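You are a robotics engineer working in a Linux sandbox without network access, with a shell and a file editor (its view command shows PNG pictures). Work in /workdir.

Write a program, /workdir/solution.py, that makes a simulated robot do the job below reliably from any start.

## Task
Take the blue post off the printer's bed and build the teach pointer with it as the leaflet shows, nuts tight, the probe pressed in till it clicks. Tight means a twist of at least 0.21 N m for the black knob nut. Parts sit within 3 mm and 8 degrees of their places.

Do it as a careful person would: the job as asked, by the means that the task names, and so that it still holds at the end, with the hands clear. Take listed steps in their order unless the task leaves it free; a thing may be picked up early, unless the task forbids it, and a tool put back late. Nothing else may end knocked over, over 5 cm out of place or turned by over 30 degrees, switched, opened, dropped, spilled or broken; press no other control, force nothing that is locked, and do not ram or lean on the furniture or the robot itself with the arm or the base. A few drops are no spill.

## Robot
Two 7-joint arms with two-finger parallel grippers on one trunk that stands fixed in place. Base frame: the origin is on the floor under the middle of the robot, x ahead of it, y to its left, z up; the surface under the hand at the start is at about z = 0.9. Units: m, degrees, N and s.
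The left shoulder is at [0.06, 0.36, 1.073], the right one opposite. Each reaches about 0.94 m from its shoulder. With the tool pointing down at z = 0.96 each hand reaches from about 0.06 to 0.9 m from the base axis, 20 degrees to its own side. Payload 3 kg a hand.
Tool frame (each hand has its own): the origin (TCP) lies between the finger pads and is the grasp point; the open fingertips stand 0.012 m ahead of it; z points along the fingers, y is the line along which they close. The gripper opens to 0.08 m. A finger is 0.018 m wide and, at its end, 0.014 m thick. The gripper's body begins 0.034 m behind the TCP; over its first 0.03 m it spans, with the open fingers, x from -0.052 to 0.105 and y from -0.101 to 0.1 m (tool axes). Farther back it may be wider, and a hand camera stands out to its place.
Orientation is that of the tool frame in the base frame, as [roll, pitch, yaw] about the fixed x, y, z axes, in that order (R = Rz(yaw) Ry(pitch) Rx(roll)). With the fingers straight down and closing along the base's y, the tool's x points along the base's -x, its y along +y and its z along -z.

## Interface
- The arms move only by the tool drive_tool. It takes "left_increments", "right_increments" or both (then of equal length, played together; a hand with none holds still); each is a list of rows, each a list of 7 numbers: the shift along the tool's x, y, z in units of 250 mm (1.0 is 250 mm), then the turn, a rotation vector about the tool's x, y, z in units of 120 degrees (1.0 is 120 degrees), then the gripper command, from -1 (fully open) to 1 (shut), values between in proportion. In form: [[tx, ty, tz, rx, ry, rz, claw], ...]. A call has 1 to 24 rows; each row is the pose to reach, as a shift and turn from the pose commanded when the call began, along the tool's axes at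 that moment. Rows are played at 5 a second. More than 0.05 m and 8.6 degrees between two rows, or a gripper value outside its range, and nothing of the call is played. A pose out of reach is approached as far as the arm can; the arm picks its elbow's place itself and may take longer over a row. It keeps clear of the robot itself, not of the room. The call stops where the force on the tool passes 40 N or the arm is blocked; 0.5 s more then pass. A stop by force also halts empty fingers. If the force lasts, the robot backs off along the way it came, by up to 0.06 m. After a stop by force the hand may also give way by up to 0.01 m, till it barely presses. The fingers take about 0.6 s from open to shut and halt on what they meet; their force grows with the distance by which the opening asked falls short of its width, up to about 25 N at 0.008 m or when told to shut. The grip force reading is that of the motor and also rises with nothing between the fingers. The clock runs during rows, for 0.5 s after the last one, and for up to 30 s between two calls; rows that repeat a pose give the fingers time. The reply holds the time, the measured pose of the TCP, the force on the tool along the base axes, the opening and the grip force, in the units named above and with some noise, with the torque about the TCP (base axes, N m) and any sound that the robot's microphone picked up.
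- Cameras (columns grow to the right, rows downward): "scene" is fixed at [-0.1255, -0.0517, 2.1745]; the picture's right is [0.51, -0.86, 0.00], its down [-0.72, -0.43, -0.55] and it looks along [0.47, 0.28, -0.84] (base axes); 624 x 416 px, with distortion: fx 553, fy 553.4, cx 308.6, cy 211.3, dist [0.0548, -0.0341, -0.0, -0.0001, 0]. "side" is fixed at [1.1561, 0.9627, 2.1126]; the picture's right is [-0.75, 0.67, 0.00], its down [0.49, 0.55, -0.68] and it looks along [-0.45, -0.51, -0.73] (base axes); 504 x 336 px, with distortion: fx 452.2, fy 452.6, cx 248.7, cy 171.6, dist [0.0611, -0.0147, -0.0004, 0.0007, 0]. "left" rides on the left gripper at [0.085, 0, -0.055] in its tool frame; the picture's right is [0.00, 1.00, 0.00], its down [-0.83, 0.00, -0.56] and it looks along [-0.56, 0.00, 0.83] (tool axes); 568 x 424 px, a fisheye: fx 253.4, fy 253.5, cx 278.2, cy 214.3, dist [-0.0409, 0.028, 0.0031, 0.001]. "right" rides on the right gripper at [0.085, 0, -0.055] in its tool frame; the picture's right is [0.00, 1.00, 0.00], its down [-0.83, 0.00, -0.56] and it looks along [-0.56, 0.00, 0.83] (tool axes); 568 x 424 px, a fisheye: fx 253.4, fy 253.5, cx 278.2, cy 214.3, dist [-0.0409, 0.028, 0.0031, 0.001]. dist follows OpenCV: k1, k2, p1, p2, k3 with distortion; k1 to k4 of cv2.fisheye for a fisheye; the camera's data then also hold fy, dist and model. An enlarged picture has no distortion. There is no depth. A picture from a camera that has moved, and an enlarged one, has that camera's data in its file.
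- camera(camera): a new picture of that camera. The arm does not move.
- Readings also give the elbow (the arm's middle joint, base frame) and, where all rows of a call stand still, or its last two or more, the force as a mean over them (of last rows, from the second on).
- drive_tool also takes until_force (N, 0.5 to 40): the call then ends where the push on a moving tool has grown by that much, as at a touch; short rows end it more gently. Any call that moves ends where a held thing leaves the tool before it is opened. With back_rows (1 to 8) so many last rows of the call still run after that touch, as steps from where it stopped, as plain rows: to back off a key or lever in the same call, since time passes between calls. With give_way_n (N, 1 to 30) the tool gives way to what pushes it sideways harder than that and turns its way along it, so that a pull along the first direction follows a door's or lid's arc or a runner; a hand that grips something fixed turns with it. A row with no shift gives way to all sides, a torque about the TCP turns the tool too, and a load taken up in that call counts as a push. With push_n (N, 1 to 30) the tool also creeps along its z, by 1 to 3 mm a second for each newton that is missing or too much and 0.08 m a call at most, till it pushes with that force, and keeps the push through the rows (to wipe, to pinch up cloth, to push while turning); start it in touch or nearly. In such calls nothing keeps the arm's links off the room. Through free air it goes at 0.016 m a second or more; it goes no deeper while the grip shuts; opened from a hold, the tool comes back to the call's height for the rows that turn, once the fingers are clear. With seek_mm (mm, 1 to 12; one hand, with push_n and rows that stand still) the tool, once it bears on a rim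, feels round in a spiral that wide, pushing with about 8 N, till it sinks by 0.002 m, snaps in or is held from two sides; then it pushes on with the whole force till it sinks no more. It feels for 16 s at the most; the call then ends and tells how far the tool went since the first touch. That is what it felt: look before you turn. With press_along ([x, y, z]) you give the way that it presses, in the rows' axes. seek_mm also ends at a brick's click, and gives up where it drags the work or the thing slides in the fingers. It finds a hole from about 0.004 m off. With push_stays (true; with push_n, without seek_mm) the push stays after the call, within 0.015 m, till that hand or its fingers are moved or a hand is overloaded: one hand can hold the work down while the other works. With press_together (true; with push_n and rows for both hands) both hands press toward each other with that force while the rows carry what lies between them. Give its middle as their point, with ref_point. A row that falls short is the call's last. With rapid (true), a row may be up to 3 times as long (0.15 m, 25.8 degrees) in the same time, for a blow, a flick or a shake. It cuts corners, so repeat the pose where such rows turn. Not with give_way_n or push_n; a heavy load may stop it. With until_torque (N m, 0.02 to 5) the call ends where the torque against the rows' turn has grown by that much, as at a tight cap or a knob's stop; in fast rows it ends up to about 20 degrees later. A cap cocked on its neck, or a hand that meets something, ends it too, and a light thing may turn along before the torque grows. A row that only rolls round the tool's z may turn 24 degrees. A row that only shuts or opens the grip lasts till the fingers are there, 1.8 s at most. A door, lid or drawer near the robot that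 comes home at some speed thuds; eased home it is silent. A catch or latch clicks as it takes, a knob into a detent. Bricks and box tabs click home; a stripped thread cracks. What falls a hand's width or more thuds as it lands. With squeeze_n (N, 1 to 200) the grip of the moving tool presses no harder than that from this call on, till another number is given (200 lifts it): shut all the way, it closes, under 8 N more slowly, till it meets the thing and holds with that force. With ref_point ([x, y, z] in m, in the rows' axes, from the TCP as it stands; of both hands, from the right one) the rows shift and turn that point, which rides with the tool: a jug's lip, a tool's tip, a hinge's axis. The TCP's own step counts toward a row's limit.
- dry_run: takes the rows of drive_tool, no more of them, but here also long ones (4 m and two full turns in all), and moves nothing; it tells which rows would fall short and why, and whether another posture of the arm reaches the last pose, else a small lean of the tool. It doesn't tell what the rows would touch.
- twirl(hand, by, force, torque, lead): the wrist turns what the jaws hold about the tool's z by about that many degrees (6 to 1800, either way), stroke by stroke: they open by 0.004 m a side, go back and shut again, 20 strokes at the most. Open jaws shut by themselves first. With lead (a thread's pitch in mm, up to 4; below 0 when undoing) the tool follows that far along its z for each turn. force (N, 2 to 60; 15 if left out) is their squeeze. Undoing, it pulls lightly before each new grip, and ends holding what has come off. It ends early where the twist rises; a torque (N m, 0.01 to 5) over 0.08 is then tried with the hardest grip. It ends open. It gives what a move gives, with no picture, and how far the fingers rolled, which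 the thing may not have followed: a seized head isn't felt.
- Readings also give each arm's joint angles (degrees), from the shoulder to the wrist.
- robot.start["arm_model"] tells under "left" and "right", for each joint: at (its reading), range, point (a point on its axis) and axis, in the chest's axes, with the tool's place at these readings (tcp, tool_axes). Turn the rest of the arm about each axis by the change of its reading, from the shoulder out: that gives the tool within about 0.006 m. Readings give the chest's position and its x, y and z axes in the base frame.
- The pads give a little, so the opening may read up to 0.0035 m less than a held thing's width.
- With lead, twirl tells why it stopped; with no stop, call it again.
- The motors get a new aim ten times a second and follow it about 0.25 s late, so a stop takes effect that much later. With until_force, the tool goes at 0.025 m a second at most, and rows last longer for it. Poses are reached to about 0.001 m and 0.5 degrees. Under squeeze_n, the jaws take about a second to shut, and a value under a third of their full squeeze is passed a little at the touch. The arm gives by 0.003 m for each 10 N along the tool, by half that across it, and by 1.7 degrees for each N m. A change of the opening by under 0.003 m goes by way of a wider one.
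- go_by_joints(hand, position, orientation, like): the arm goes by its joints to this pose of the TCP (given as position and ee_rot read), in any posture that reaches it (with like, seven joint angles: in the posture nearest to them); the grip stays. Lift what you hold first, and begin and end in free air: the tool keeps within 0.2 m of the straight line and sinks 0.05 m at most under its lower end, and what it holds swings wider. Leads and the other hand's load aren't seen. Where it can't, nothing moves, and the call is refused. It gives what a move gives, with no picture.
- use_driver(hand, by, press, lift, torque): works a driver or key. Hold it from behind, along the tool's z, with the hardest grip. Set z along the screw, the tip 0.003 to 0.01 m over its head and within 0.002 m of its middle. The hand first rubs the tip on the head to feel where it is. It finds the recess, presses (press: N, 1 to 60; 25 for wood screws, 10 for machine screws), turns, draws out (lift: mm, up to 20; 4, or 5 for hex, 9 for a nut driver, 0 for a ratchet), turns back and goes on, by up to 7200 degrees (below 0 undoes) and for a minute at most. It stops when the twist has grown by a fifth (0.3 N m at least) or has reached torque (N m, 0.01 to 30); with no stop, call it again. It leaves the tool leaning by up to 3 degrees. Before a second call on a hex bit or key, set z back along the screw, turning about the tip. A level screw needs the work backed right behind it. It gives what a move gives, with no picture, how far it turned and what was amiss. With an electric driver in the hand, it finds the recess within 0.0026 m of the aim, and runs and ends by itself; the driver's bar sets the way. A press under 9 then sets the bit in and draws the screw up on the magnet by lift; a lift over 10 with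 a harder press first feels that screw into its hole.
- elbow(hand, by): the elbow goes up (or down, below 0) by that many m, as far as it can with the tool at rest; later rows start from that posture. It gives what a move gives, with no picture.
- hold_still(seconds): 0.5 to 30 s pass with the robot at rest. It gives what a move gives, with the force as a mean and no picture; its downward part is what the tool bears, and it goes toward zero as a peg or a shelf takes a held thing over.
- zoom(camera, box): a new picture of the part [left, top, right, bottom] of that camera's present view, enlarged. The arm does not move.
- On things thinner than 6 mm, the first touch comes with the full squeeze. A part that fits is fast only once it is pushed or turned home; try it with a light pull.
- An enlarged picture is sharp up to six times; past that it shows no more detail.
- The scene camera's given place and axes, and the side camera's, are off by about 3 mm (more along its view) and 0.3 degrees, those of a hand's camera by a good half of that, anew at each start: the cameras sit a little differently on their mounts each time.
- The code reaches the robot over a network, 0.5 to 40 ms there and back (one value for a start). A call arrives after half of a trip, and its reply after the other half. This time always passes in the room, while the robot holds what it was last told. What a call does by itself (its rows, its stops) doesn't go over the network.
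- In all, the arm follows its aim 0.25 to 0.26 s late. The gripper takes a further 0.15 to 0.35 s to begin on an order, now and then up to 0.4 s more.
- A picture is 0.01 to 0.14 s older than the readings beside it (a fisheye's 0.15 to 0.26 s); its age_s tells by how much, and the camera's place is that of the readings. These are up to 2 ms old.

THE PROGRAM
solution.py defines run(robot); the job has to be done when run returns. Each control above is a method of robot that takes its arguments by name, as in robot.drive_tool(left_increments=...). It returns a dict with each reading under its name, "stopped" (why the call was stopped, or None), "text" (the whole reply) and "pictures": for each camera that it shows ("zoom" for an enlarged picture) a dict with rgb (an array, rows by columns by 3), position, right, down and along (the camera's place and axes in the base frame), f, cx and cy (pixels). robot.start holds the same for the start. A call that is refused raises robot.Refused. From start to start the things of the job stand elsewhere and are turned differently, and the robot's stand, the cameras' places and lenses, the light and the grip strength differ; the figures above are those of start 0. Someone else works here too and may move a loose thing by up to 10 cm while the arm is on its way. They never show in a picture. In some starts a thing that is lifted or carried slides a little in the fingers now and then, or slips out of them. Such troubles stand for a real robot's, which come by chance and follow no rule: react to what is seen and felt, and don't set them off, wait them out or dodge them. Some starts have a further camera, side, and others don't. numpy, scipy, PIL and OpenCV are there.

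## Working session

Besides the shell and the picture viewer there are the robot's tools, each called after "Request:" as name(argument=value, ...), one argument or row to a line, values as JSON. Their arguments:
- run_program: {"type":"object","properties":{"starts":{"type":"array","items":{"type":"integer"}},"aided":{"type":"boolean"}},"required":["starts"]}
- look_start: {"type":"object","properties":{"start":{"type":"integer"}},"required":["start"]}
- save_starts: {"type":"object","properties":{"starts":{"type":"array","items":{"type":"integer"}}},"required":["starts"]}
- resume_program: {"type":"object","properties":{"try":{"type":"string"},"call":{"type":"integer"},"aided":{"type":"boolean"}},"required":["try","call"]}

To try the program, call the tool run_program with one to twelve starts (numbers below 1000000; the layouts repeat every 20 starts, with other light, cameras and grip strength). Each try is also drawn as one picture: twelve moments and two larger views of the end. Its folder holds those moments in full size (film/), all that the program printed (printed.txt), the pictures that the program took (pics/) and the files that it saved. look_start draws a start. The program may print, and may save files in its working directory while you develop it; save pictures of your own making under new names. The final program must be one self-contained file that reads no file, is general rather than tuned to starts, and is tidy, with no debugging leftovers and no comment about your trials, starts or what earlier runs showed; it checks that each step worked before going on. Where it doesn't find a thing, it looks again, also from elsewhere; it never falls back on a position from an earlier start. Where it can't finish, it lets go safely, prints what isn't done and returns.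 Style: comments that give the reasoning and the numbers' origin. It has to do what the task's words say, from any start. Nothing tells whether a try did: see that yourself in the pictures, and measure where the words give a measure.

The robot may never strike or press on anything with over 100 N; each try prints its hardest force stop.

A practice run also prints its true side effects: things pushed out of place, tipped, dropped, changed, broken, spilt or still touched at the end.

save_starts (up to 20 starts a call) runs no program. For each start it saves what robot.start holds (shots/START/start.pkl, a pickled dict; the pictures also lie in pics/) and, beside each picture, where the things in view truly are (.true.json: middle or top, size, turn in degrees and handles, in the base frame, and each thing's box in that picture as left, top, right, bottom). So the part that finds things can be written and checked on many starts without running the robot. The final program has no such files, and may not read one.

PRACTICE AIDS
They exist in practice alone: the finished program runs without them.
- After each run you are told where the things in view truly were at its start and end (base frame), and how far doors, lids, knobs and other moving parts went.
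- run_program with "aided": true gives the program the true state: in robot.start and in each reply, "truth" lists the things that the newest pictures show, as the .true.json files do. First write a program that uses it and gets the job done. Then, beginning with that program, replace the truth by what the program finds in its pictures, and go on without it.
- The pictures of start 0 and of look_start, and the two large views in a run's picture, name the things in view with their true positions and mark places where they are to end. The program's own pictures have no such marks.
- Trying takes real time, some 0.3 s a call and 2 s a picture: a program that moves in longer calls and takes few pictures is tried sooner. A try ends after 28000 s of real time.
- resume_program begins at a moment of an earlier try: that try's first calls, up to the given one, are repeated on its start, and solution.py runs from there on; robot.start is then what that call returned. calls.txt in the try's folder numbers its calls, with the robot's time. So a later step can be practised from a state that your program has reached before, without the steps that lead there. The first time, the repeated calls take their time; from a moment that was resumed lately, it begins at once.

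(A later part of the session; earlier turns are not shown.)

```bash
cd /workdir; cat src/80_job.py
```

```text
# ---------------------------------------------------------------- the job

TOUCH = 4.0                         # N: well over the force reading's noise of 0.5
PITCH = 1 * MM                      # of the M6 studs
TIGHT = 0.21                        # N m, from the task


def moved_with(change, stops):
    return [(change * tool, opening) for tool, opening in stops]


class Builder:
    def __init__(self, robot):
        self.crew = Crew(robot)
        self.bench = self.crew.bench
        self.finder, self.planner = Finder(self.crew), Planner(self.bench, self.crew.arms)
        self.done = []

    def require_room(self, arm, part, stops):
        if np.isinf(Space(self.bench, arm, part).crowding(stops, ROOM_TO_GRIP / 3)):
            raise Trouble(f'there is no room for the hand at the {part.name}')

    def close_in(self, arm, tool):
        """From the hover pose to the grip pose, with open fingers. A touch at the very end is the floor's."""
        arm.move(tool.backed(APPROACH))
        if arm.feel(tool.backed(8 * MM), 1.5 * TOUCH) or arm.feel(tool, TOUCH, 2 * MM):
            if np.linalg.norm(arm.pose.p - tool.p) > 3 * MM:
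                arm.move(tool.backed(APPROACH))
                raise Trouble('the fingers met something on the way in')
            arm.move(arm.pose.backed(MM))

    def let_go(self, arm):
        """Open the fingers and draw them back."""
        if arm.load:
            arm.load.pose, arm.load = arm.pose * arm.held, None
        here = arm.pose
        arm.set_opening(min(arm.width + FINGER_PLAY, WIDEST))
        arm.feel(here.backed(APPROACH), 3 * TOUCH, 5 * MM)

    # ------------------------------------------------------------ taking and putting down

    def pick(self, part, way):
        arm, before = way.arm, part.pose
        self.crew.travel(way)
        self.finder.check_from_hover(part, arm)
        stops = moved_with(part.pose * before.inv(), way.stops)
        self.require_room(arm, part, stops)
        (tool, arm.width), (lifted, _) = stops[2:]
        part.doubtful = True
        self.close_in(arm, tool)
        arm.set_opening(0)
        # The pads give, so the opening reads up to 3.5 mm less than the part's width.
        if not -6 * MM < arm.opening - arm.width < 3 * MM:
            log('width', arm.opening, arm.width)
            self.let_go(arm)
            raise Trouble(f'the fingers did not close on the {part.name}')
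        arm.load, arm.held, part.pose = part, arm.pose.inv() * part.pose, None
        if arm.feel(lifted, 3.5 * TOUCH):
            self.let_go(arm)
            raise Trouble(f'the {part.name} is caught')
        self.finder.check_in_hand(arm)
        if (arm.pose * arm.held).p[2] - before.p[2] < 4 * MM and part.solid is not YOKE:
            self.let_go(arm)
            raise Trouble(f'the {part.name} did not come up with the fingers')

    def line_up(self, arm, way, held, place_of, also=np.zeros((0, 3))):
        """Look at the load and bring it over its place, till a look calls for no more than a small move.

        The way was planned for the load held like that. place_of(view, planned) gives its exact place.
        Gives the way's stops as they now are.
        """
        planned = way.stops[1][0] * held
        for _ in range(4):
            view = self.finder.check_in_hand(arm, also)
            place = place_of(view, planned)
            stops = [(tool * held * arm.held.inv(), opening) for tool, opening in moved_with(place * planned.inv(), way.stops)]
            self.require_room(arm, arm.load, stops)
            change = arm.aim.step_to(stops[0][0])
            arm.feel(stops[0][0], 2 * TOUCH)
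            if np.linalg.norm(change[:3]) < 4 * MM and np.linalg.norm(change[3:]) < np.radians(4):
                return stops
        raise Trouble(f'the {arm.load.name} keeps moving in the fingers')

    def set_down(self, arm, way):
        part = arm.load
        tool = self.line_up(arm, way, arm.held, lambda view, planned: planned)[1][0]
        touched = arm.feel(tool.raised(-4 * MM), TOUCH, 2 * MM)
        part.doubtful = not touched or abs(arm.pose.p[2] - tool.p[2]) > 3 * MM
        log('set down', touched, (arm.pose.p - tool.p) / MM)
        self.let_go(arm)
        part.pose = self.finder.settled(part, part.pose)

    def put(self, arm, goals):
        """Put the load at the first of the goals that it can be brought to as it is held."""
        part = arm.load
        space = Space(self.bench, arm)
        for goal in goals:
            way = self.planner.place_way(space, part, goal, arm.held, arm.width, (0,) if goal.is_seat else part.spins)
            if way:
                log('put', part.name, goal.is_seat, way)
                self.crew.travel(way)
                return self.insert(arm, way) if goal.is_seat else self.set_down(arm, way)
        raise Trouble(f'there is no place for the {part.name} as it is held')

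    def free_hands(self):
        """Put down whatever is held: on a free spot if that works, else straight down from where it is."""
        for arm in self.crew.arms:
            for _ in range(3):
                if arm.load:
                    self.attempt(self.put, arm, self.planner.rest_goals(arm.load, 180))
            if arm.load:
                self.attempt(arm.feel, arm.aim.raised(TABLE - arm.aim.p[2]), TOUCH, 3 * MM)
                self.let_go(arm)

    def move_on(self, part, goals):
        """Take the part and bring it to the first of the goals that some grip allows. Gives whether one did."""
        goals = iter(goals)
        for goal in goals:
            way = self.planner.choose_pick(part, goal)
            if way:
                log('pick', part.name, goal.is_seat, way)
                self.pick(part, way)
                self.put(way.arm, itertools.chain([goal], goals))
                return True
        return False

    # ------------------------------------------------------------ putting parts together

    def exact_seat(self, part, view, planned):
        """The seat as the picture shows it: over the part that guides it there, and turned like that where it matters."""
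        bench, others = self.bench, [(part.solid, view.tool * view.arm.held)]
        if part.base:
            share, base = fit([view], part.base.solid, part.base.pose, spread(0.7, 0.7, 0, 0, 0, 1), 2 * MM, bench.things(part.base) + others)
            base = base if share > FAIR else part.base.pose
        else:
            share, base = fit([view], STAND, bench.stand, spread(2, 2, 0, 0, 0, 1), 3 * MM, bench.things()[3:] + others)
            base = bench.stand = base if share > FAIR else bench.stand
        seat = min(bench.seats(part), key=lambda seat: np.linalg.norm(seat.p - planned.p))
        mouth = base([0, 0, part.base.solid.box[1, 2]]) if part.base else seat.p
        twist = wrap(base.yaw - planned.yaw, part.period) if part.period > 15 else 0
        log('seat', share, base)
        return upright([*mouth[:2], planned.p[2]], planned.yaw + twist)

    def insert(self, arm, way):
        part, held = arm.load, arm.held
        planned = way.stops[1][0] * held
        around = planned.p + lattice([-1, 1], [-1, 1], [-1, 0]) * 25 * MM + part.entry * UP * (part.solid is not YOKE)
        for _ in range(5):
            stops = self.line_up(arm, way, held, functools.partial(self.exact_seat, part), around)
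            if part.solid is YOKE:
                # The post passes with room to spare; the fine part begins just over the studs.
                low = way._replace(stops=[(way.stops[1][0].raised((STUD_TOP - PILLAR_TOP) * MM + HOVER), arm.width), *way.stops[1:]])
                if not arm.feel(stops[1][0].raised(low.stops[0][0].p[2] - way.stops[1][0].p[2]), TOUCH):
                    stops = self.line_up(arm, low, held, functools.partial(self.exact_seat, part), around)
            (hover, _), (tool, _) = stops[:2]
            if {NUT: self.start_nut, PROBE: self.press_probe}.get(part.solid, self.slide_on)(arm, stops):
                part.doubtful = True
                self.let_go(arm)
                return
            arm.feel(arm.aim.raised(tool.p[2] + way.stops[0][0].p[2] - way.stops[1][0].p[2] - arm.aim.p[2]), 4 * TOUCH)
        raise Trouble(f'the {part.name} does not go on')

    def slide_on(self, arm, stops):
        """Straight down. Gives whether the part got all the way."""
        tool = stops[1][0]
        arm.feel(tool.raised(0 if arm.load.solid is COLLAR else -3 * MM), TOUCH, 2 * MM)
        log('slide', arm.load.name, (arm.pose.p - tool.p) / MM, arm.force)
        return arm.pose.p[2] - tool.p[2] < 2.5 * MM

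    def press_probe(self, arm, stops):
        """Into the cap's bore, then through its catch. Gives whether that clicked."""
        tool = stops[1][0]
        arm.feel(tool, TOUCH, 1.5 * MM)
        log('probe', (arm.pose.p - tool.p) / MM, arm.force)
        if arm.pose.p[2] - tool.p[2] > arm.load.entry - 2.5 * MM:
            return False
        # The catch gives at about 12 N, and the probe slides in the fingers at about 20 N.
        for _ in range(3):
            arm.feel(tool.raised(-6 * MM), 17 - abs(arm.force[2]) if abs(arm.force[2]) < 14 else 3, 0.8 * MM)
            log('press', (arm.pose.p - tool.p) / MM, arm.force, arm.reply['text'][-60:])
            if 'snap' in arm.reply['text'] or 'click' in arm.reply['text']:
                arm.feel(arm.pose, 5 * TOUCH)
                return True
        return False

    # ------------------------------------------------------------ the nuts

    def screw(self, arm, centre, degrees, **options):
        """Turn clockwise about the stud, going down with its thread. Gives whether the twist stopped that."""
        poses = [turned_about(centre, -a, arm.aim).raised(-PITCH * a / 360) for a in spaced(0, degrees, 8)[1:]]
        return bool(arm.play(poses, **options))

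    def start_nut(self, arm, stops):
        """Set the nut on the stud's tip and turn it on to the thread."""
        tool, entry = stops[1][0], arm.load.entry
        touched = arm.feel(tool.raised(entry - 5 * MM), TOUCH, 1.2 * MM)
        log('nut on', touched, (arm.pose.p - tool.p) / MM, arm.force)
        if not touched or arm.pose.p[2] - tool.p[2] > entry + 3 * MM:
            return False
        self.screw(arm, (tool * arm.held).p, angle_between(tool.R[:, 1], stops[2][0].R[:, 1]), until_torque=0.15)
        log('nut turned', (arm.pose.p - tool.p) / MM, arm.force, arm.reply['stopped'])
        return True

    def tighten(self, nut):
        """Stroke by stroke, since the post keeps the hand from turning round; with a new look every few strokes."""
        seat = self.bench.seat_of(nut)
        way = self.planner.stroke_way(nut, seat)
        if not way:
            raise Trouble('there is no room to turn the nut')
        log('stroke', way)
        arm, stroke = way.arm, angle_between(way.stops[1][0].R[:, 1], way.stops[2][0].R[:, 1])
        arm.width = way.stops[0][1] - FINGER_PLAY
        firm = 0
        for _ in range(int(600 / stroke)):
            self.crew.travel(way)
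            arm.settle()
            share, pose = self.finder.match(nut, [arm.zoom(nut.pose(NUT.corners))], [upright(nut.pose.p)], 4 * MM, spread(1.5, 1.5, 1.5), 1.5 * MM)
            log('nut', share, pose, (pose.p - seat.p) / MM)
            if share < FAIR or not -2.5 * MM < pose.p[2] - seat.p[2] < nut.entry + 2.5 * MM:
                nut.doubtful = True
                raise Trouble('the nut is not on its stud')
            nut.pose = pose
            tool = way.stops[1][0].shifted(pose.p - seat.p)
            self.close_in(arm, tool)
            for k in range(7):
                if k:
                    arm.set_opening(arm.width + FINGER_PLAY)
                    arm.play(line(arm.aim, tool, 20 * MM, 18) + [tool], rapid=True)
                arm.set_opening(0)
                stopped = self.screw(arm, pose.p, stroke, **({} if firm else {'until_torque': 0.14}))
                log('stroke', k, stopped, arm.reading('torque'), arm.force, arm.opening, arm.reading('grasp_force'))
                firm += bool(stopped or firm)
                tool = tool.raised(0 if firm else -PITCH * stroke / 360)
                if firm > 4:
                    break
            nut.pose = nut.pose.raised(tool.p[2] - way.stops[1][0].p[2] + seat.p[2] - pose.p[2])
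            self.let_go(arm)
            if firm > 4:
                return
        raise Trouble('the nut does not get tight')

    # ------------------------------------------------------------ the steps

    def attempt(self, step, *arguments):
        """Run a step. Gives whether it went without trouble; if not, the next try will go about it another way."""
        try:
            step(*arguments)
            return True
        except Trouble as trouble:
            print('Trouble:', trouble)
            if self.crew.working:
                self.crew.working.arm.mishaps.append(self.crew.working.stops[0][0])
            return False

    def persist(self, step, *arguments, tries=8):
        for _ in range(tries):
            if self.attempt(step, *arguments):
                return
            self.free_hands()
        raise Trouble('giving up')

    def take_off_bed(self, post):
        if not post.pose or post.doubtful:
            if self.attempt(self.finder.find_post_on_bed, post) is False:
                self.finder.locate(post)
        if self.bench.bed.inv()(post.pose.p)[0] > -0.12 and not self.move_on(post, self.planner.rest_goals(post, post.pose.tilt)):
            raise Trouble('the blue post cannot be gripped on the bed')

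    def make_room(self, part):
        if not any(self.move_on(other, self.planner.rest_goals(other, other.pose.tilt)) for other in self.planner.in_the_way(part)):
            part.doubtful = True
            raise Trouble(f'the {part.name} cannot be gripped where it is')

    def build_in(self, part):
        for _ in range(6):
            if not part.pose or part.doubtful:
                self.finder.locate(part)
            if self.bench.seat_of(part):
                return self.tighten(part) if part.solid is NUT else None
            if not self.move_on(part, self.planner.goals(part)):
                self.make_room(part)
        raise Trouble(f'the {part.name} does not get to its place')

    def build(self):
        bench, finder = self.bench, self.finder
        post = bench.parts[1]
        finder.find_bench()
        for arm in self.crew.arms:
            self.persist(finder.calibrate, arm, tries=3)
        views = finder.survey()
        share, bench.tray = fit(views, TRAY, bench.tray, FLAT, 6 * MM)
        log('tray', share, bench.tray)
        finder.take_stock(views, post)
        for part in bench.parts:
            if part.doubtful and part is not post:
                self.attempt(finder.locate, part)
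        self.persist(self.take_off_bed, post)
        for part in bench.parts:
            self.persist(self.build_in, part)
            self.done.append(part)


def run(robot):
    builder = Builder(robot)
    builder.attempt(builder.build)
    builder.free_hands()
    builder.attempt(builder.crew.park)
    undone = [part.name for part in builder.bench.parts if part not in builder.done]
    print('Not built in: ' + ', '.join(undone) if undone else 'The teach pointer is built.')
```

```bash
cd /workdir; cat src/30_vision.py src/35_kin.py src/40_arm.py
```

```text
# ---------------------------------------------------------------- the hand, as boxes in the tool frame

WIDEST = 80 * MM
BULK = np.array([
    [(-21, -102, -100), (21, 102, -34)], [(-52, -22, -92), (-21, 22, -52)],      # the body and its cable box
    [(70, -20, -88), (106, 20, -48)], [(21, -8, -104), (75, 8, -68)],            # the camera and its stalk
    [(-45, -30, -290), (45, 30, -100)], [(-30, -45, -290), (30, 45, -100)],      # the wrist
    [(10, 10, -150), (66, 66, -115)]]) * MM


def finger_boxes(opening):
    """Low and high corners of the fingers, which get thicker toward the body."""
    w = opening / 2 / MM
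    finger = [[(-9.5, w, -9), (9.5, w + 14.5, 12)], [(-10.5, w + 7, -22), (10.5, w + 22, -9)],
              [(-12, w + 12, -34), (12, w + 28, -22)]]
    mirrored = [[(low[0], -high[1], low[2]), (high[0], -low[1], high[2])] for low, high in finger]
    return np.array(finger + mirrored) * MM


def hand_hides(points, eye, opening):
    """Which points the fingers or the gripper's body hide from the eye (all in the tool frame)."""
    return np.any([np.less(*crossing(box, points, eye)) for box in [*finger_boxes(opening), BULK[0]]], 0)


# Where the dark pads meet the light fingers when these are wide open: a mark to calibrate a hand's camera on.
SEAMS = Solid(Lines(*[[(9, side * 50.05, -4), (9, side * 50.05, 8)] for side in (1, -1)],
                    *[[(8, side * 48.55, -5.7), (-8, side * 48.55, -5.7)] for side in (1, -1)], spacing=0.5 * MM))


# ---------------------------------------------------------------- pictures

WEAK_EDGE = 2.0                     # grey levels a pixel; the grain of a smoothed picture stays below it


def to_pixels(picture, points):
    """Pixels of points given along the camera's right, down and viewing axes."""
    flat = points[..., :2]
    if picture.get('model') == 'fisheye':
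        theta = np.arctan2(np.linalg.norm(flat, axis=-1), points[..., 2])
        bent = theta * np.polyval([*picture['dist'][3::-1], 1], theta ** 2)
        flat = unit(flat) * bent[..., None]
    else:
        flat = flat / np.maximum(points[..., 2:], 1e-4)
    return flat * [picture['f'], picture.get('fy', picture['f'])] + [picture['cx'], picture['cy']]


def sample(image, uv):
    """The image's values at any array of pixels."""
    flat = np.asarray(uv, np.float32).reshape(-1, 2)
    padded = np.zeros(((len(flat) // 1024 + 1) * 1024, 2), np.float32)
    padded[:len(flat)] = flat
    values = cv2.remap(image, padded.reshape(-1, 1024, 2), None, cv2.INTER_LINEAR, borderMode=cv2.BORDER_REPLICATE)
    return values.reshape(len(padded), -1)[:len(flat)].reshape(*uv.shape[:-1], image.shape[2])


class View:
    """A hand camera's picture. Its place is the tool's reading times the arm's (calibrated) mount."""

    def __init__(self, picture, arm):
        self.picture, self.arm = picture, arm
        self.tool, self.opening = arm.pose, arm.opening
        self.rgb = np.ascontiguousarray(picture['rgb'])
        self.size = np.array(self.rgb.shape[1::-1])
        # The square root evens out the contrast of dark and bright things.
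        self.image = cv2.GaussianBlur(16 * np.sqrt(self.rgb.astype(np.float32)), (0, 0), 1.0)
        self.hsv = cv2.cvtColor((self.image / 16) ** 2 / 255, cv2.COLOR_RGB2HSV)
        self.blur, self.responses = None, None

    @property
    def eye(self):
        return self.tool(self.arm.mount.p)

    def project(self, points, mount=None):
        return to_pixels(self.picture, (self.tool * (mount or self.arm.mount)).inv()(points))

    def pixels_per_metre(self, point):
        return self.picture['f'] / np.linalg.norm(point - self.eye)

    def shows(self, points, others=()):
        """Which points are in the picture and neither behind the hand nor behind the others (solid, pose)."""
        in_tool = self.tool.inv()(points)
        uv = self.project(points)
        # The fisheye's picture is a disc that ends some 63 degrees off its axis.
        shown = (unit(self.arm.mount.inv()(in_tool))[:, 2] > 0.47) & ((uv > 4) & (uv < self.size - 5)).all(1)
        shown &= ~hand_hides(in_tool, self.arm.mount.p, self.opening)
        for solid, pose in others:
            shown[shown] = ~solid.hides(pose.inv()(points[shown]), pose.inv()(self.eye))
        return shown

    def stands_out(self, point):
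        """How much each pixel differs in brightness (0 to 1) from the 9 cm round it, at the distance of point."""
        grey = (255 * self.hsv[..., 2]).astype(np.uint8)
        around = cv2.medianBlur(grey, min(int(0.09 * self.pixels_per_metre(point)), 200) | 1)
        return np.minimum(2.5 * np.abs(np.log((grey + 5.0) / (around + 5.0))), 1)

    def covered(self, things, margin=0.0):
        """Which pixels the things (solid, pose) cover, with that much margin round them."""
        mask = np.zeros(self.size[::-1], bool)
        for solid, pose in things:
            uv = np.round(self.project(pose(solid.skin))).astype(int)
            u, v = uv[((uv >= 0) & (uv < self.size)).all(1)].T
            if len(u):
                dots = np.ones(mask.shape, np.uint8)
                dots[v, u] = 0
                # Grown till the gaps in the skin close, then shrunk back.
                scale = self.pixels_per_metre(pose(solid.middle))
                grown = cv2.distanceTransform(dots, cv2.DIST_L2, 5) < (SKIN_SPACING + margin) * scale
                mask |= cv2.distanceTransform(np.uint8(grown), cv2.DIST_L2, 5) > SKIN_SPACING * scale
        return mask

    def outline(self, solid, pose, others=()):
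        """The solid's visible edge points (own frame), their pixels and their normals in the picture."""
        points, directions = solid.edges(pose.inv()(self.eye))
        if solid is not SEAMS:
            shown = self.shows(pose(points), [(solid, pose), *others])
            points, directions = points[shown], directions[shown]
        uv = self.project(pose(points))
        along = unit(self.project(pose(points + 0.1 * MM * directions)) - uv)
        return points, uv, along[:, ::-1] * [-1, 1]

    def nearest_edges(self, uv, normals, reach):
        """How far along each normal (pixels, within reach) the likeliest edge lies, and its strength."""
        steps = np.arange(-np.ceil(reach) - 1, np.ceil(reach) + 1.01, 0.5)
        along = normals[:, ::-1] * [-1, 1]
        lines = uv[:, None] + steps[:, None] * normals[:, None]
        profile = sum(sample(self.image, lines + k * along[:, None]) for k in (-2, 0, 2)) / 3
        slope = np.linalg.norm(profile[:, 2:] - profile[:, :-2], axis=2)
        before, here, after, steps = slope[:, :-2], slope[:, 1:-1], slope[:, 2:], steps[2:-2]
        merit = np.where((here > before) & (here >= after), np.sqrt(here) * np.exp(-0.5 * (steps / (0.6 * reach)) ** 2), 0)
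        best = np.arange(len(uv)), merit.argmax(1)
        bend = np.minimum(before[best] - 2 * here[best] + after[best], -1e-6)
        offsets = steps[best[1]] + np.clip(0.25 * (before[best] - after[best]) / bend, -0.25, 0.25)
        # An edge that runs across the model's is another thing's.
        found = uv + offsets[:, None] * normals
        dn, dt = (np.linalg.norm(sample(self.image, found + d) - sample(self.image, found - d), axis=1) for d in (normals, along))
        return offsets, np.where((merit[best] > 0) & (dt < 0.45 * dn), here[best], 0)

    def response(self, blur):
        """For 12 edge directions: how clearly such an edge passes each pixel (0 to 1), blurred by that much."""
        blur = max(1, int(round(blur)))
        if self.blur is None or not 0.75 < blur / self.blur < 1.35:
            gx, gy = (cv2.Sobel(self.image, cv2.CV_32F, dx, 1 - dx, scale=0.125) for dx in (1, 0))
            xx, yy, xy = (gx * gx).sum(2), (gy * gy).sum(2), (gx * gy).sum(2)
            strength = np.hypot(xx - yy, 2 * xy)
            strength /= strength + WEAK_EDGE ** 2
            direction = 0.5 * np.arctan2(2 * xy, xx - yy)
            disc = cv2.getStructuringElement(cv2.MORPH_ELLIPSE, (blur | 1, blur | 1))
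            self.blur, self.responses = blur, np.array([
                cv2.GaussianBlur(cv2.dilate(strength * np.abs(np.cos(direction - k * np.pi / 12)) ** 16, disc), (0, 0), blur / 2)
                for k in range(12)], np.float32)
            self.responses[:, [0, -1]] = self.responses[:, :, [0, -1]] = 0
        return self.responses


# ---------------------------------------------------------------- fitting a solid to pictures

def spread(x=0.0, y=0.0, z=0.0, about_x=0.0, about_y=0.0, about_z=0.0):
    """How unsure a pose is along three axes (mm) and about them (degrees)."""
    return np.r_[np.array([x, y, z]) * MM, np.radians([about_x, about_y, about_z])]


def sweep(views, solid, starts, reach, step, others, directions):
    """Slide each start pose in the directions, within reach, to where most edges show. Gives (score, pose), best first."""
    line = np.arange(-round(reach / step), round(reach / step) + 1) * step
    shifts = lattice(*[line] * len(directions)) @ directions
    results = []
    for start in starts:
        total, count = np.zeros(len(shifts)), 0
        for view in views:
            points, _, normals = view.outline(solid, start, others)
            every = len(points) // 160 + 1
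            uv = np.clip(np.round(view.project(start(points[::every]) + shifts[:, None])), 0, view.size - 1).astype(int)
            bins = np.round(np.arctan2(normals[::every, 1], normals[::every, 0]) * 12 / np.pi).astype(int) % 12
            response = view.response(step * view.pixels_per_metre(start.p))
            total += every * response[bins, uv[..., 1], uv[..., 0]].sum(1)
            count += len(points)
        results.append((total.max() / max(count, 40), start.shifted(shifts[total.argmax()])))
    return sorted(results, key=lambda result: -result[0])


def fit(views, solid, pose, unsure, reach=2 * MM, others=(), axes=np.eye(3), pivot=None, mount_unsure=spread()):
    """Pull the solid's edges onto those in the pictures. Gives the share of edges that match, and the pose.

    unsure counts along the axes, through the pivot or else the solid's middle. With mount_unsure, the mount of
    the camera that took the pictures is corrected along with the pose.
    """
    middle = pose(solid.middle)
    frame = Pose(middle if pivot is None else pivot, axes)
    in_frame, mounts = frame.inv() * pose, [view.arm.mount for view in views]
    unsure = np.r_[unsure, mount_unsure]
    free = np.flatnonzero(unsure)
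    change = np.zeros(12)
    for reach in np.r_[np.geomspace(reach, 0.5 * MM, 6), 0.4 * MM, 0.4 * MM]:
        trials = change + np.eye(12)[free] * 1e-6
        slopes, gaps, trust, matched = [], [], [], []
        for view, mount in zip(views, mounts):
            points, uv, normals = view.outline(solid, pose, others)
            if len(points) < 8:
                continue
            scale = view.pixels_per_metre(middle)
            offsets, strength = view.nearest_edges(uv, normals, max(2.0, reach * scale))
            moved = np.array([view.project(frame.nudged(t[:6])(in_frame(points)), mount.nudged(t[6:])) for t in trials])
            slopes.append(((moved - uv) * normals).sum(2).T / 1e-6 / scale)
            gaps.append(offsets / scale)
            trust.append(np.where(strength > WEAK_EDGE / 2, strength / (strength + WEAK_EDGE), 0))
            matched.append((strength > WEAK_EDGE / 2) & (np.abs(offsets) < max(1.0, 0.3 * MM * scale)))
        if not gaps:
            return 0.0, pose
        slopes, gaps, trust = np.vstack(slopes), np.concatenate(gaps), np.concatenate(trust)
        step = np.zeros(len(free))
        for _ in range(8):
            # Neighbouring edge points err together, so each counts as no better than 1 mm.
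            weighted = slopes.T * trust / (1 + ((gaps - slopes @ step) / (reach / 3)) ** 2) / MM ** 2
            step = np.linalg.solve(weighted @ slopes + np.diag(unsure[free] ** -2.0),
                                   weighted @ gaps - change[free] / unsure[free] ** 2)
        change[free] += step
        pose = frame.nudged(change[:6]) * in_frame
        for view, mount in zip(views, mounts):
            view.arm.mount = mount.nudged(change[6:])
    return float(np.concatenate(matched).mean()), pose


def fits(views, solid, starts, reach, step, unsure, others=(), axes=np.eye(3), pivot=None, tries=2):
    """Sweep along the most unsure axes, then fit the most promising starts. Gives (share, pose) for each."""
    swept = sweep(views, solid, starts, reach, step, others, axes.T[unsure[:3] == unsure[:3].max()])
    return [fit(views, solid, pose, unsure, 1.2 * step, others, axes, pivot) for _, pose in swept[:tries]]


def best_fit(*arguments, **options):
    return max(fits(*arguments, **options), key=lambda found: found[0])


# ---------------------------------------------------------------- an arm's joints

LINK_RADIUS = 0.065


class Chain:
    """The seven joints as robot.start describes them. Works on many postures at once (radians)."""

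    # Kept from the ends of each joint's range; more where the elbow stretches or the wrist folds back.
    MARGINS = np.radians([(5, 5, 5, 16, 5, 5, 5), (-5, -5, -5, -5, -5, -44, -5)])
    SEEDS = np.radians([(0, 0, swivel, 110, twist, 70, 0) for swivel, twist in [(0, 0), (0, 70), (0, -70), (40, 0), (-40, 0)]])

    def __init__(self, start, side):
        model = start['arm_model'][side]
        chest = Pose(start['chest position'], np.array(start['chest axes']).T)
        self.zero = np.radians(model['at'])
        self.low, self.high = np.radians(model['range']).T + self.MARGINS
        self.points, self.axes = chest(model['point']), unit(np.array(model['axis']) @ chest.R.T)
        self.hand = np.sign(self.axes[0, 2])            # the arms mirror each other: -1 on the left
        self.tool = chest * Pose(model['tcp'], Rotation.from_matrix(np.array(model['tool_axes']).T).as_matrix())

    def forward(self, q):
        """For postures q (n x 7): each joint's point and axis, and the tool's place and axes."""
        R, shift = np.tile(np.eye(3), (len(q), 1, 1)), np.zeros((len(q), 3))
        points, axes = [], []
        for point, axis, angle in zip(self.points, self.axes, (q - self.zero).T):
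            points.append(R @ point + shift)
            axes.append(R @ axis)
            cross = np.cross(np.eye(3), axis)
            R = R @ (np.eye(3) + np.multiply.outer(np.sin(angle), cross) + np.multiply.outer(1 - np.cos(angle), cross @ cross))
            shift = points[-1] - R @ point
        return np.stack(points, 1), np.stack(axes, 1), R @ self.tool.p + shift, R @ self.tool.R

    def solve(self, q, tools, rounds=10, swivel=None):
        """Postures near q for the tool poses, and which of them get there. The spare freedom leans toward swivel."""
        p, R = np.array([tool.p for tool in tools]), np.array([tool.R for tool in tools])
        q = np.broadcast_to(q, (len(p), 7))
        for i in range(rounds):
            points, axes, tcp, frame = self.forward(q)
            error = np.c_[p - tcp, 0.3 * Rotation.from_matrix(R @ frame.transpose(0, 2, 1)).as_rotvec()]
            J = np.concatenate([np.cross(axes, tcp[:, None] - points), 0.3 * axes], 2).transpose(0, 2, 1)
            pull = np.zeros_like(q)
            if swivel is not None and i < rounds - 5:
                pull[:, 2] = 0.6 * (swivel - q[:, 2])
            damped = J @ J.transpose(0, 2, 1) + 1e-4 * np.eye(6)
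            step = pull + (J.transpose(0, 2, 1) @ np.linalg.solve(damped, error[..., None] - J @ pull[..., None]))[..., 0]
            q = np.clip(q + step / np.maximum(1, np.abs(step).max(1, keepdims=True) / 0.4), self.low, self.high)
        return q, np.linalg.norm(error, axis=1) < 1.5 * MM

    def postures(self, tools):
        """For each tool pose in turn, one posture from each seed, and which of them get there."""
        q = np.tile(self.SEEDS, (len(tools), 1))
        tools = [tool for tool in tools for _ in self.SEEDS]
        swivel = q[:, 2].copy()
        bearing = np.radians([heading(tool.backed(0.2).p - self.points[0]) for tool in tools])
        q[:, 0] = np.clip(self.hand * bearing - swivel, self.low[0], self.high[0])
        # The last joint takes up the turn about its own axis beforehand, within its range.
        _, axes, _, frame = self.forward(q)
        left = Rotation.from_matrix(np.array([tool.R for tool in tools]) @ frame.transpose(0, 2, 1)).as_quat()
        middle = (self.low[6] + self.high[6]) / 2
        q[:, 6] = middle + wrap(2 * np.arctan2((left[:, :3] * axes[:, 6]).sum(1), left[:, 3]) - middle, 2 * np.pi)
        return self.solve(q, tools, 18, swivel)

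    def drawn_in(self, q, share):
        """The posture moved by that share toward one with the hand high up and close to the shoulder, fingers down."""
        return q + share * (np.r_[q[0], np.radians([-35, 0, 105, 0, 110]), q[6]] - q)

    def strain(self, q):
        """A cost for postures: 1 for each joint at its margin, fading out 35 degrees from it, and a little for twists."""
        slack = np.minimum(q - self.low, self.high - q) / np.radians(35)
        return (np.maximum(1 - slack, 0) ** 2).sum(1) + 0.15 * (q[:, [2, 4]] ** 2).sum(1)

    def link_middles(self, q):
        """Middles of balls of LINK_RADIUS that cover the elbow, the wrist, and the forearm, which curves inward."""
        points, axes, _, _ = self.forward(q)
        ahead, inward = self.hand * axes[:, 4], self.hand * axes[:, 5]
        forearm = [(0.36, 0), (0.29, 0), (0.22, 0.01), (0.15, 0.055), (0.07, 0.07), (0, 0.07), (0, 0)]
        return np.stack([points[:, 3] + 0.05 * axes[:, 3], points[:, 3] - 0.05 * axes[:, 3],
                         *[points[:, 4] - back * ahead + aside * inward for back, aside in forearm]], 1)


# ---------------------------------------------------------------- an arm

FINGERS_DOWN = np.diag([-1.0, 1.0, -1.0])


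def tool_pose(p, yaw=0.0, lean=0.0):
    """Fingers down, the camera looking toward yaw; lean swings the fingertips that way too."""
    return Pose(p, turn('z', yaw) @ turn('y', -lean) @ FINGERS_DOWN)


def line(start, end, pace, spin=7.5):
    """Poses from after start to end, at most pace and spin (degrees) apart."""
    step = start.step_to(end)
    count = int(max(np.linalg.norm(step[:3]) / pace, np.degrees(np.linalg.norm(step[3:])) / spin)) + 1
    return [start.nudged(step * (k + 1) / count) for k in range(count)]


class Arm:
    """One arm with its hand and camera. load is the part in the fingers, held its pose in the tool frame, width the grip's."""

    def __init__(self, robot, side):
        self.robot, self.side, self.reply = robot, side, robot.start
        self.chain = Chain(robot.start, side)
        self.lens = robot.start['pictures'][side]
        axes = np.c_[self.lens['right'], self.lens['down'], self.lens['along']]
        self.mount = self.pose.inv() * Pose(self.lens['position'], Rotation.from_matrix(axes).as_matrix())
        self.aim, self.claw = self.pose, -1.0
        self.load = self.held = self.width = None
        self.mishaps = []           # the poses that it was working from when something went wrong

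    def bad_luck(self, tool):
        """A cost that makes the next try differ from those that failed."""
        steps = [tool.step_to(mishap) for mishap in self.mishaps]
        return sum(np.linalg.norm(step[:3]) < 30 * MM and np.linalg.norm(step[3:]) < np.radians(25) for step in steps)

    def reading(self, name):
        return self.reply[f'{self.side}_{name}']

    @property
    def pose(self):
        return Pose(self.reading('position'), Rotation.from_euler('xyz', self.reading('ee_rot'), degrees=True).as_matrix())

    @property
    def opening(self):
        return self.reading('gripper_width')

    @property
    def force(self):
        return np.array(self.reading('wrist_force'))

    @property
    def joints(self):
        return np.radians(self.reading('joint angles'))

    def call(self, control, aim=None, **arguments):
        """Run one of the robot's controls that is to end at aim. Raises Trouble where the load is lost on the way."""
        try:
            self.reply = control(**arguments)
        except self.robot.Refused as refusal:
            raise Trouble(f'the {self.side} arm refused: {refusal}') from None
        self.aim = self.pose if 'is now the measured one' in self.reply['text'] else aim or self.aim
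        if self.load and ('left the tool' in (self.reply['stopped'] or '') or self.opening < 0.4 * self.width):
            part, self.load, self.aim = self.load, None, self.pose
            raise Trouble(f'the {part.name} slipped out of the fingers')
        return self.reply['stopped']

    def play(self, poses, **options):
        """Run through the poses. Gives why the arm stopped early, if it did.

        Rows count from the commanded pose, which is not among the readings, so aim keeps track of it.
        """
        for i in range(0, len(poses), 24):
            first, batch = self.aim, poses[i:i + 24]
            rows = [np.r_[step[:3] / 0.25, np.degrees(step[3:]) / 120, self.claw].tolist() for step in map(first.step_to, batch)]
            if self.call(self.robot.drive_tool, batch[-1], **{f'{self.side}_increments': rows}, **options):
                if self.aim is batch[-1]:
                    # The command then lies on the way, as far along as the tool got.
                    way = [pose for a, b in zip([first, *batch], batch) for pose in line(a, b, 0.2 * MM, 0.2)]
                    self.aim = min([first, *way], key=lambda pose: np.linalg.norm(pose.step_to(self.pose) * [1, 1, 1, 0.1, 0.1, 0.1]))
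                break
        return self.reply['stopped']

    def confirm_arrival(self, target):
        step = self.pose.step_to(target)
        if self.reply['stopped'] or np.linalg.norm(step[:3]) > 6 * MM or np.degrees(np.linalg.norm(step[3:])) > 2.5:
            self.aim = self.pose
            raise Trouble(f'the {self.side} arm did not get to {np.round(target.p, 3)}: {self.reply["stopped"]}')

    def move(self, *targets, pace=20 * MM):
        """Straight through free air. The arm lags, so a row is repeated at each corner."""
        self.play([pose for a, b in zip([self.aim, *targets], targets) for pose in [*line(a, b, pace), b]])
        self.confirm_arrival(targets[-1])

    def feel(self, target, force, pace=4 * MM):
        """Straight and slowly, till the push grows by force. Gives whether it did."""
        return bool(self.play(line(self.aim, target, pace, 3.0), until_force=force))

    def seek(self, force):
        """Press down, and feel round for the hole that the load has missed."""
        self.play([self.aim] * 2, push_n=force, seek_mm=4, press_along=(self.aim.R.T @ -UP).tolist())
        self.aim = self.pose

    def swing(self, postures, last):
        """By the joints, through the postures to the pose last. In pieces of 50 degrees, which keep the tool as near
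        to a straight line as go_by_joints demands."""
        steps = [q for a, b in zip([self.joints, *postures], postures) if np.abs(b - a).max() > np.radians(2)
                 for q in np.linspace(a, b, int(np.abs(b - a)[:6].max() / np.radians(50)) + 2)[1:]] or postures[-1:]
        targets = [Pose(p, R) for p, R in zip(*self.chain.forward(np.array(steps))[2:])]
        for posture, target in zip(steps, targets[:-1] + [last]):
            with warnings.catch_warnings():
                warnings.simplefilter('ignore')     # of a level tool's many Euler angles, any will do
                angles = Rotation.from_matrix(target.R).as_euler('xyz', degrees=True)
            self.call(self.robot.go_by_joints, target, hand=self.side, position=target.p.tolist(),
                      orientation=angles.tolist(), like=np.degrees(posture).tolist())
            self.confirm_arrival(target)

    def set_opening(self, width, **options):
        self.claw = float(np.clip(1 - 2 * width / WIDEST, -1, 1))
        self.play([self.aim] * 2, **options)

    def settle(self):
        """Let the arm come to rest, and the camera's picture (up to 0.26 s old) catch up."""
        self.call(self.robot.hold_still, seconds=0.5)

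    def look(self):
        return View(self.robot.camera(camera=self.side)['pictures'][self.side], self)

    def zoom(self, points, margin=8 * MM):
        """An enlarged picture that frames the points."""
        seen = (self.pose * self.mount).inv()(np.atleast_2d(points))
        uv = to_pixels(self.lens, seen)
        size = np.array(self.lens['rgb'].shape[1::-1])
        half = np.ptp(uv, axis=0).max() / 2 + margin * self.lens['f'] / np.linalg.norm(seen, axis=1).min()
        half = np.clip(half, size[0] / 12, 0.45 * size[1])     # sharp up to six times
        middle = np.clip((uv.min(0) + uv.max(0)) / 2, half, size - 1 - half)
        box = [int(v) for v in np.r_[middle - half, middle + half]]
        return View(self.robot.zoom(camera=self.side, box=box)['pictures']['zoom'], self)

    def viewpoint(self, target, distance, yaw, elevation):
        """The tool pose from which the camera sees target at that distance, heading and angle below level.

        The camera looks 56 degrees below level with the fingers straight down. The target is put 14 degrees
        off the picture's middle, away from the fingers.
        """
        R = tool_pose((0, 0, 0), yaw, 56 + 14 - elevation).R
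        sight = turn('z', yaw) @ turn('y', elevation) @ [1, 0, 0]
        return Pose(target - distance * sight - R @ self.mount.p, R)
```

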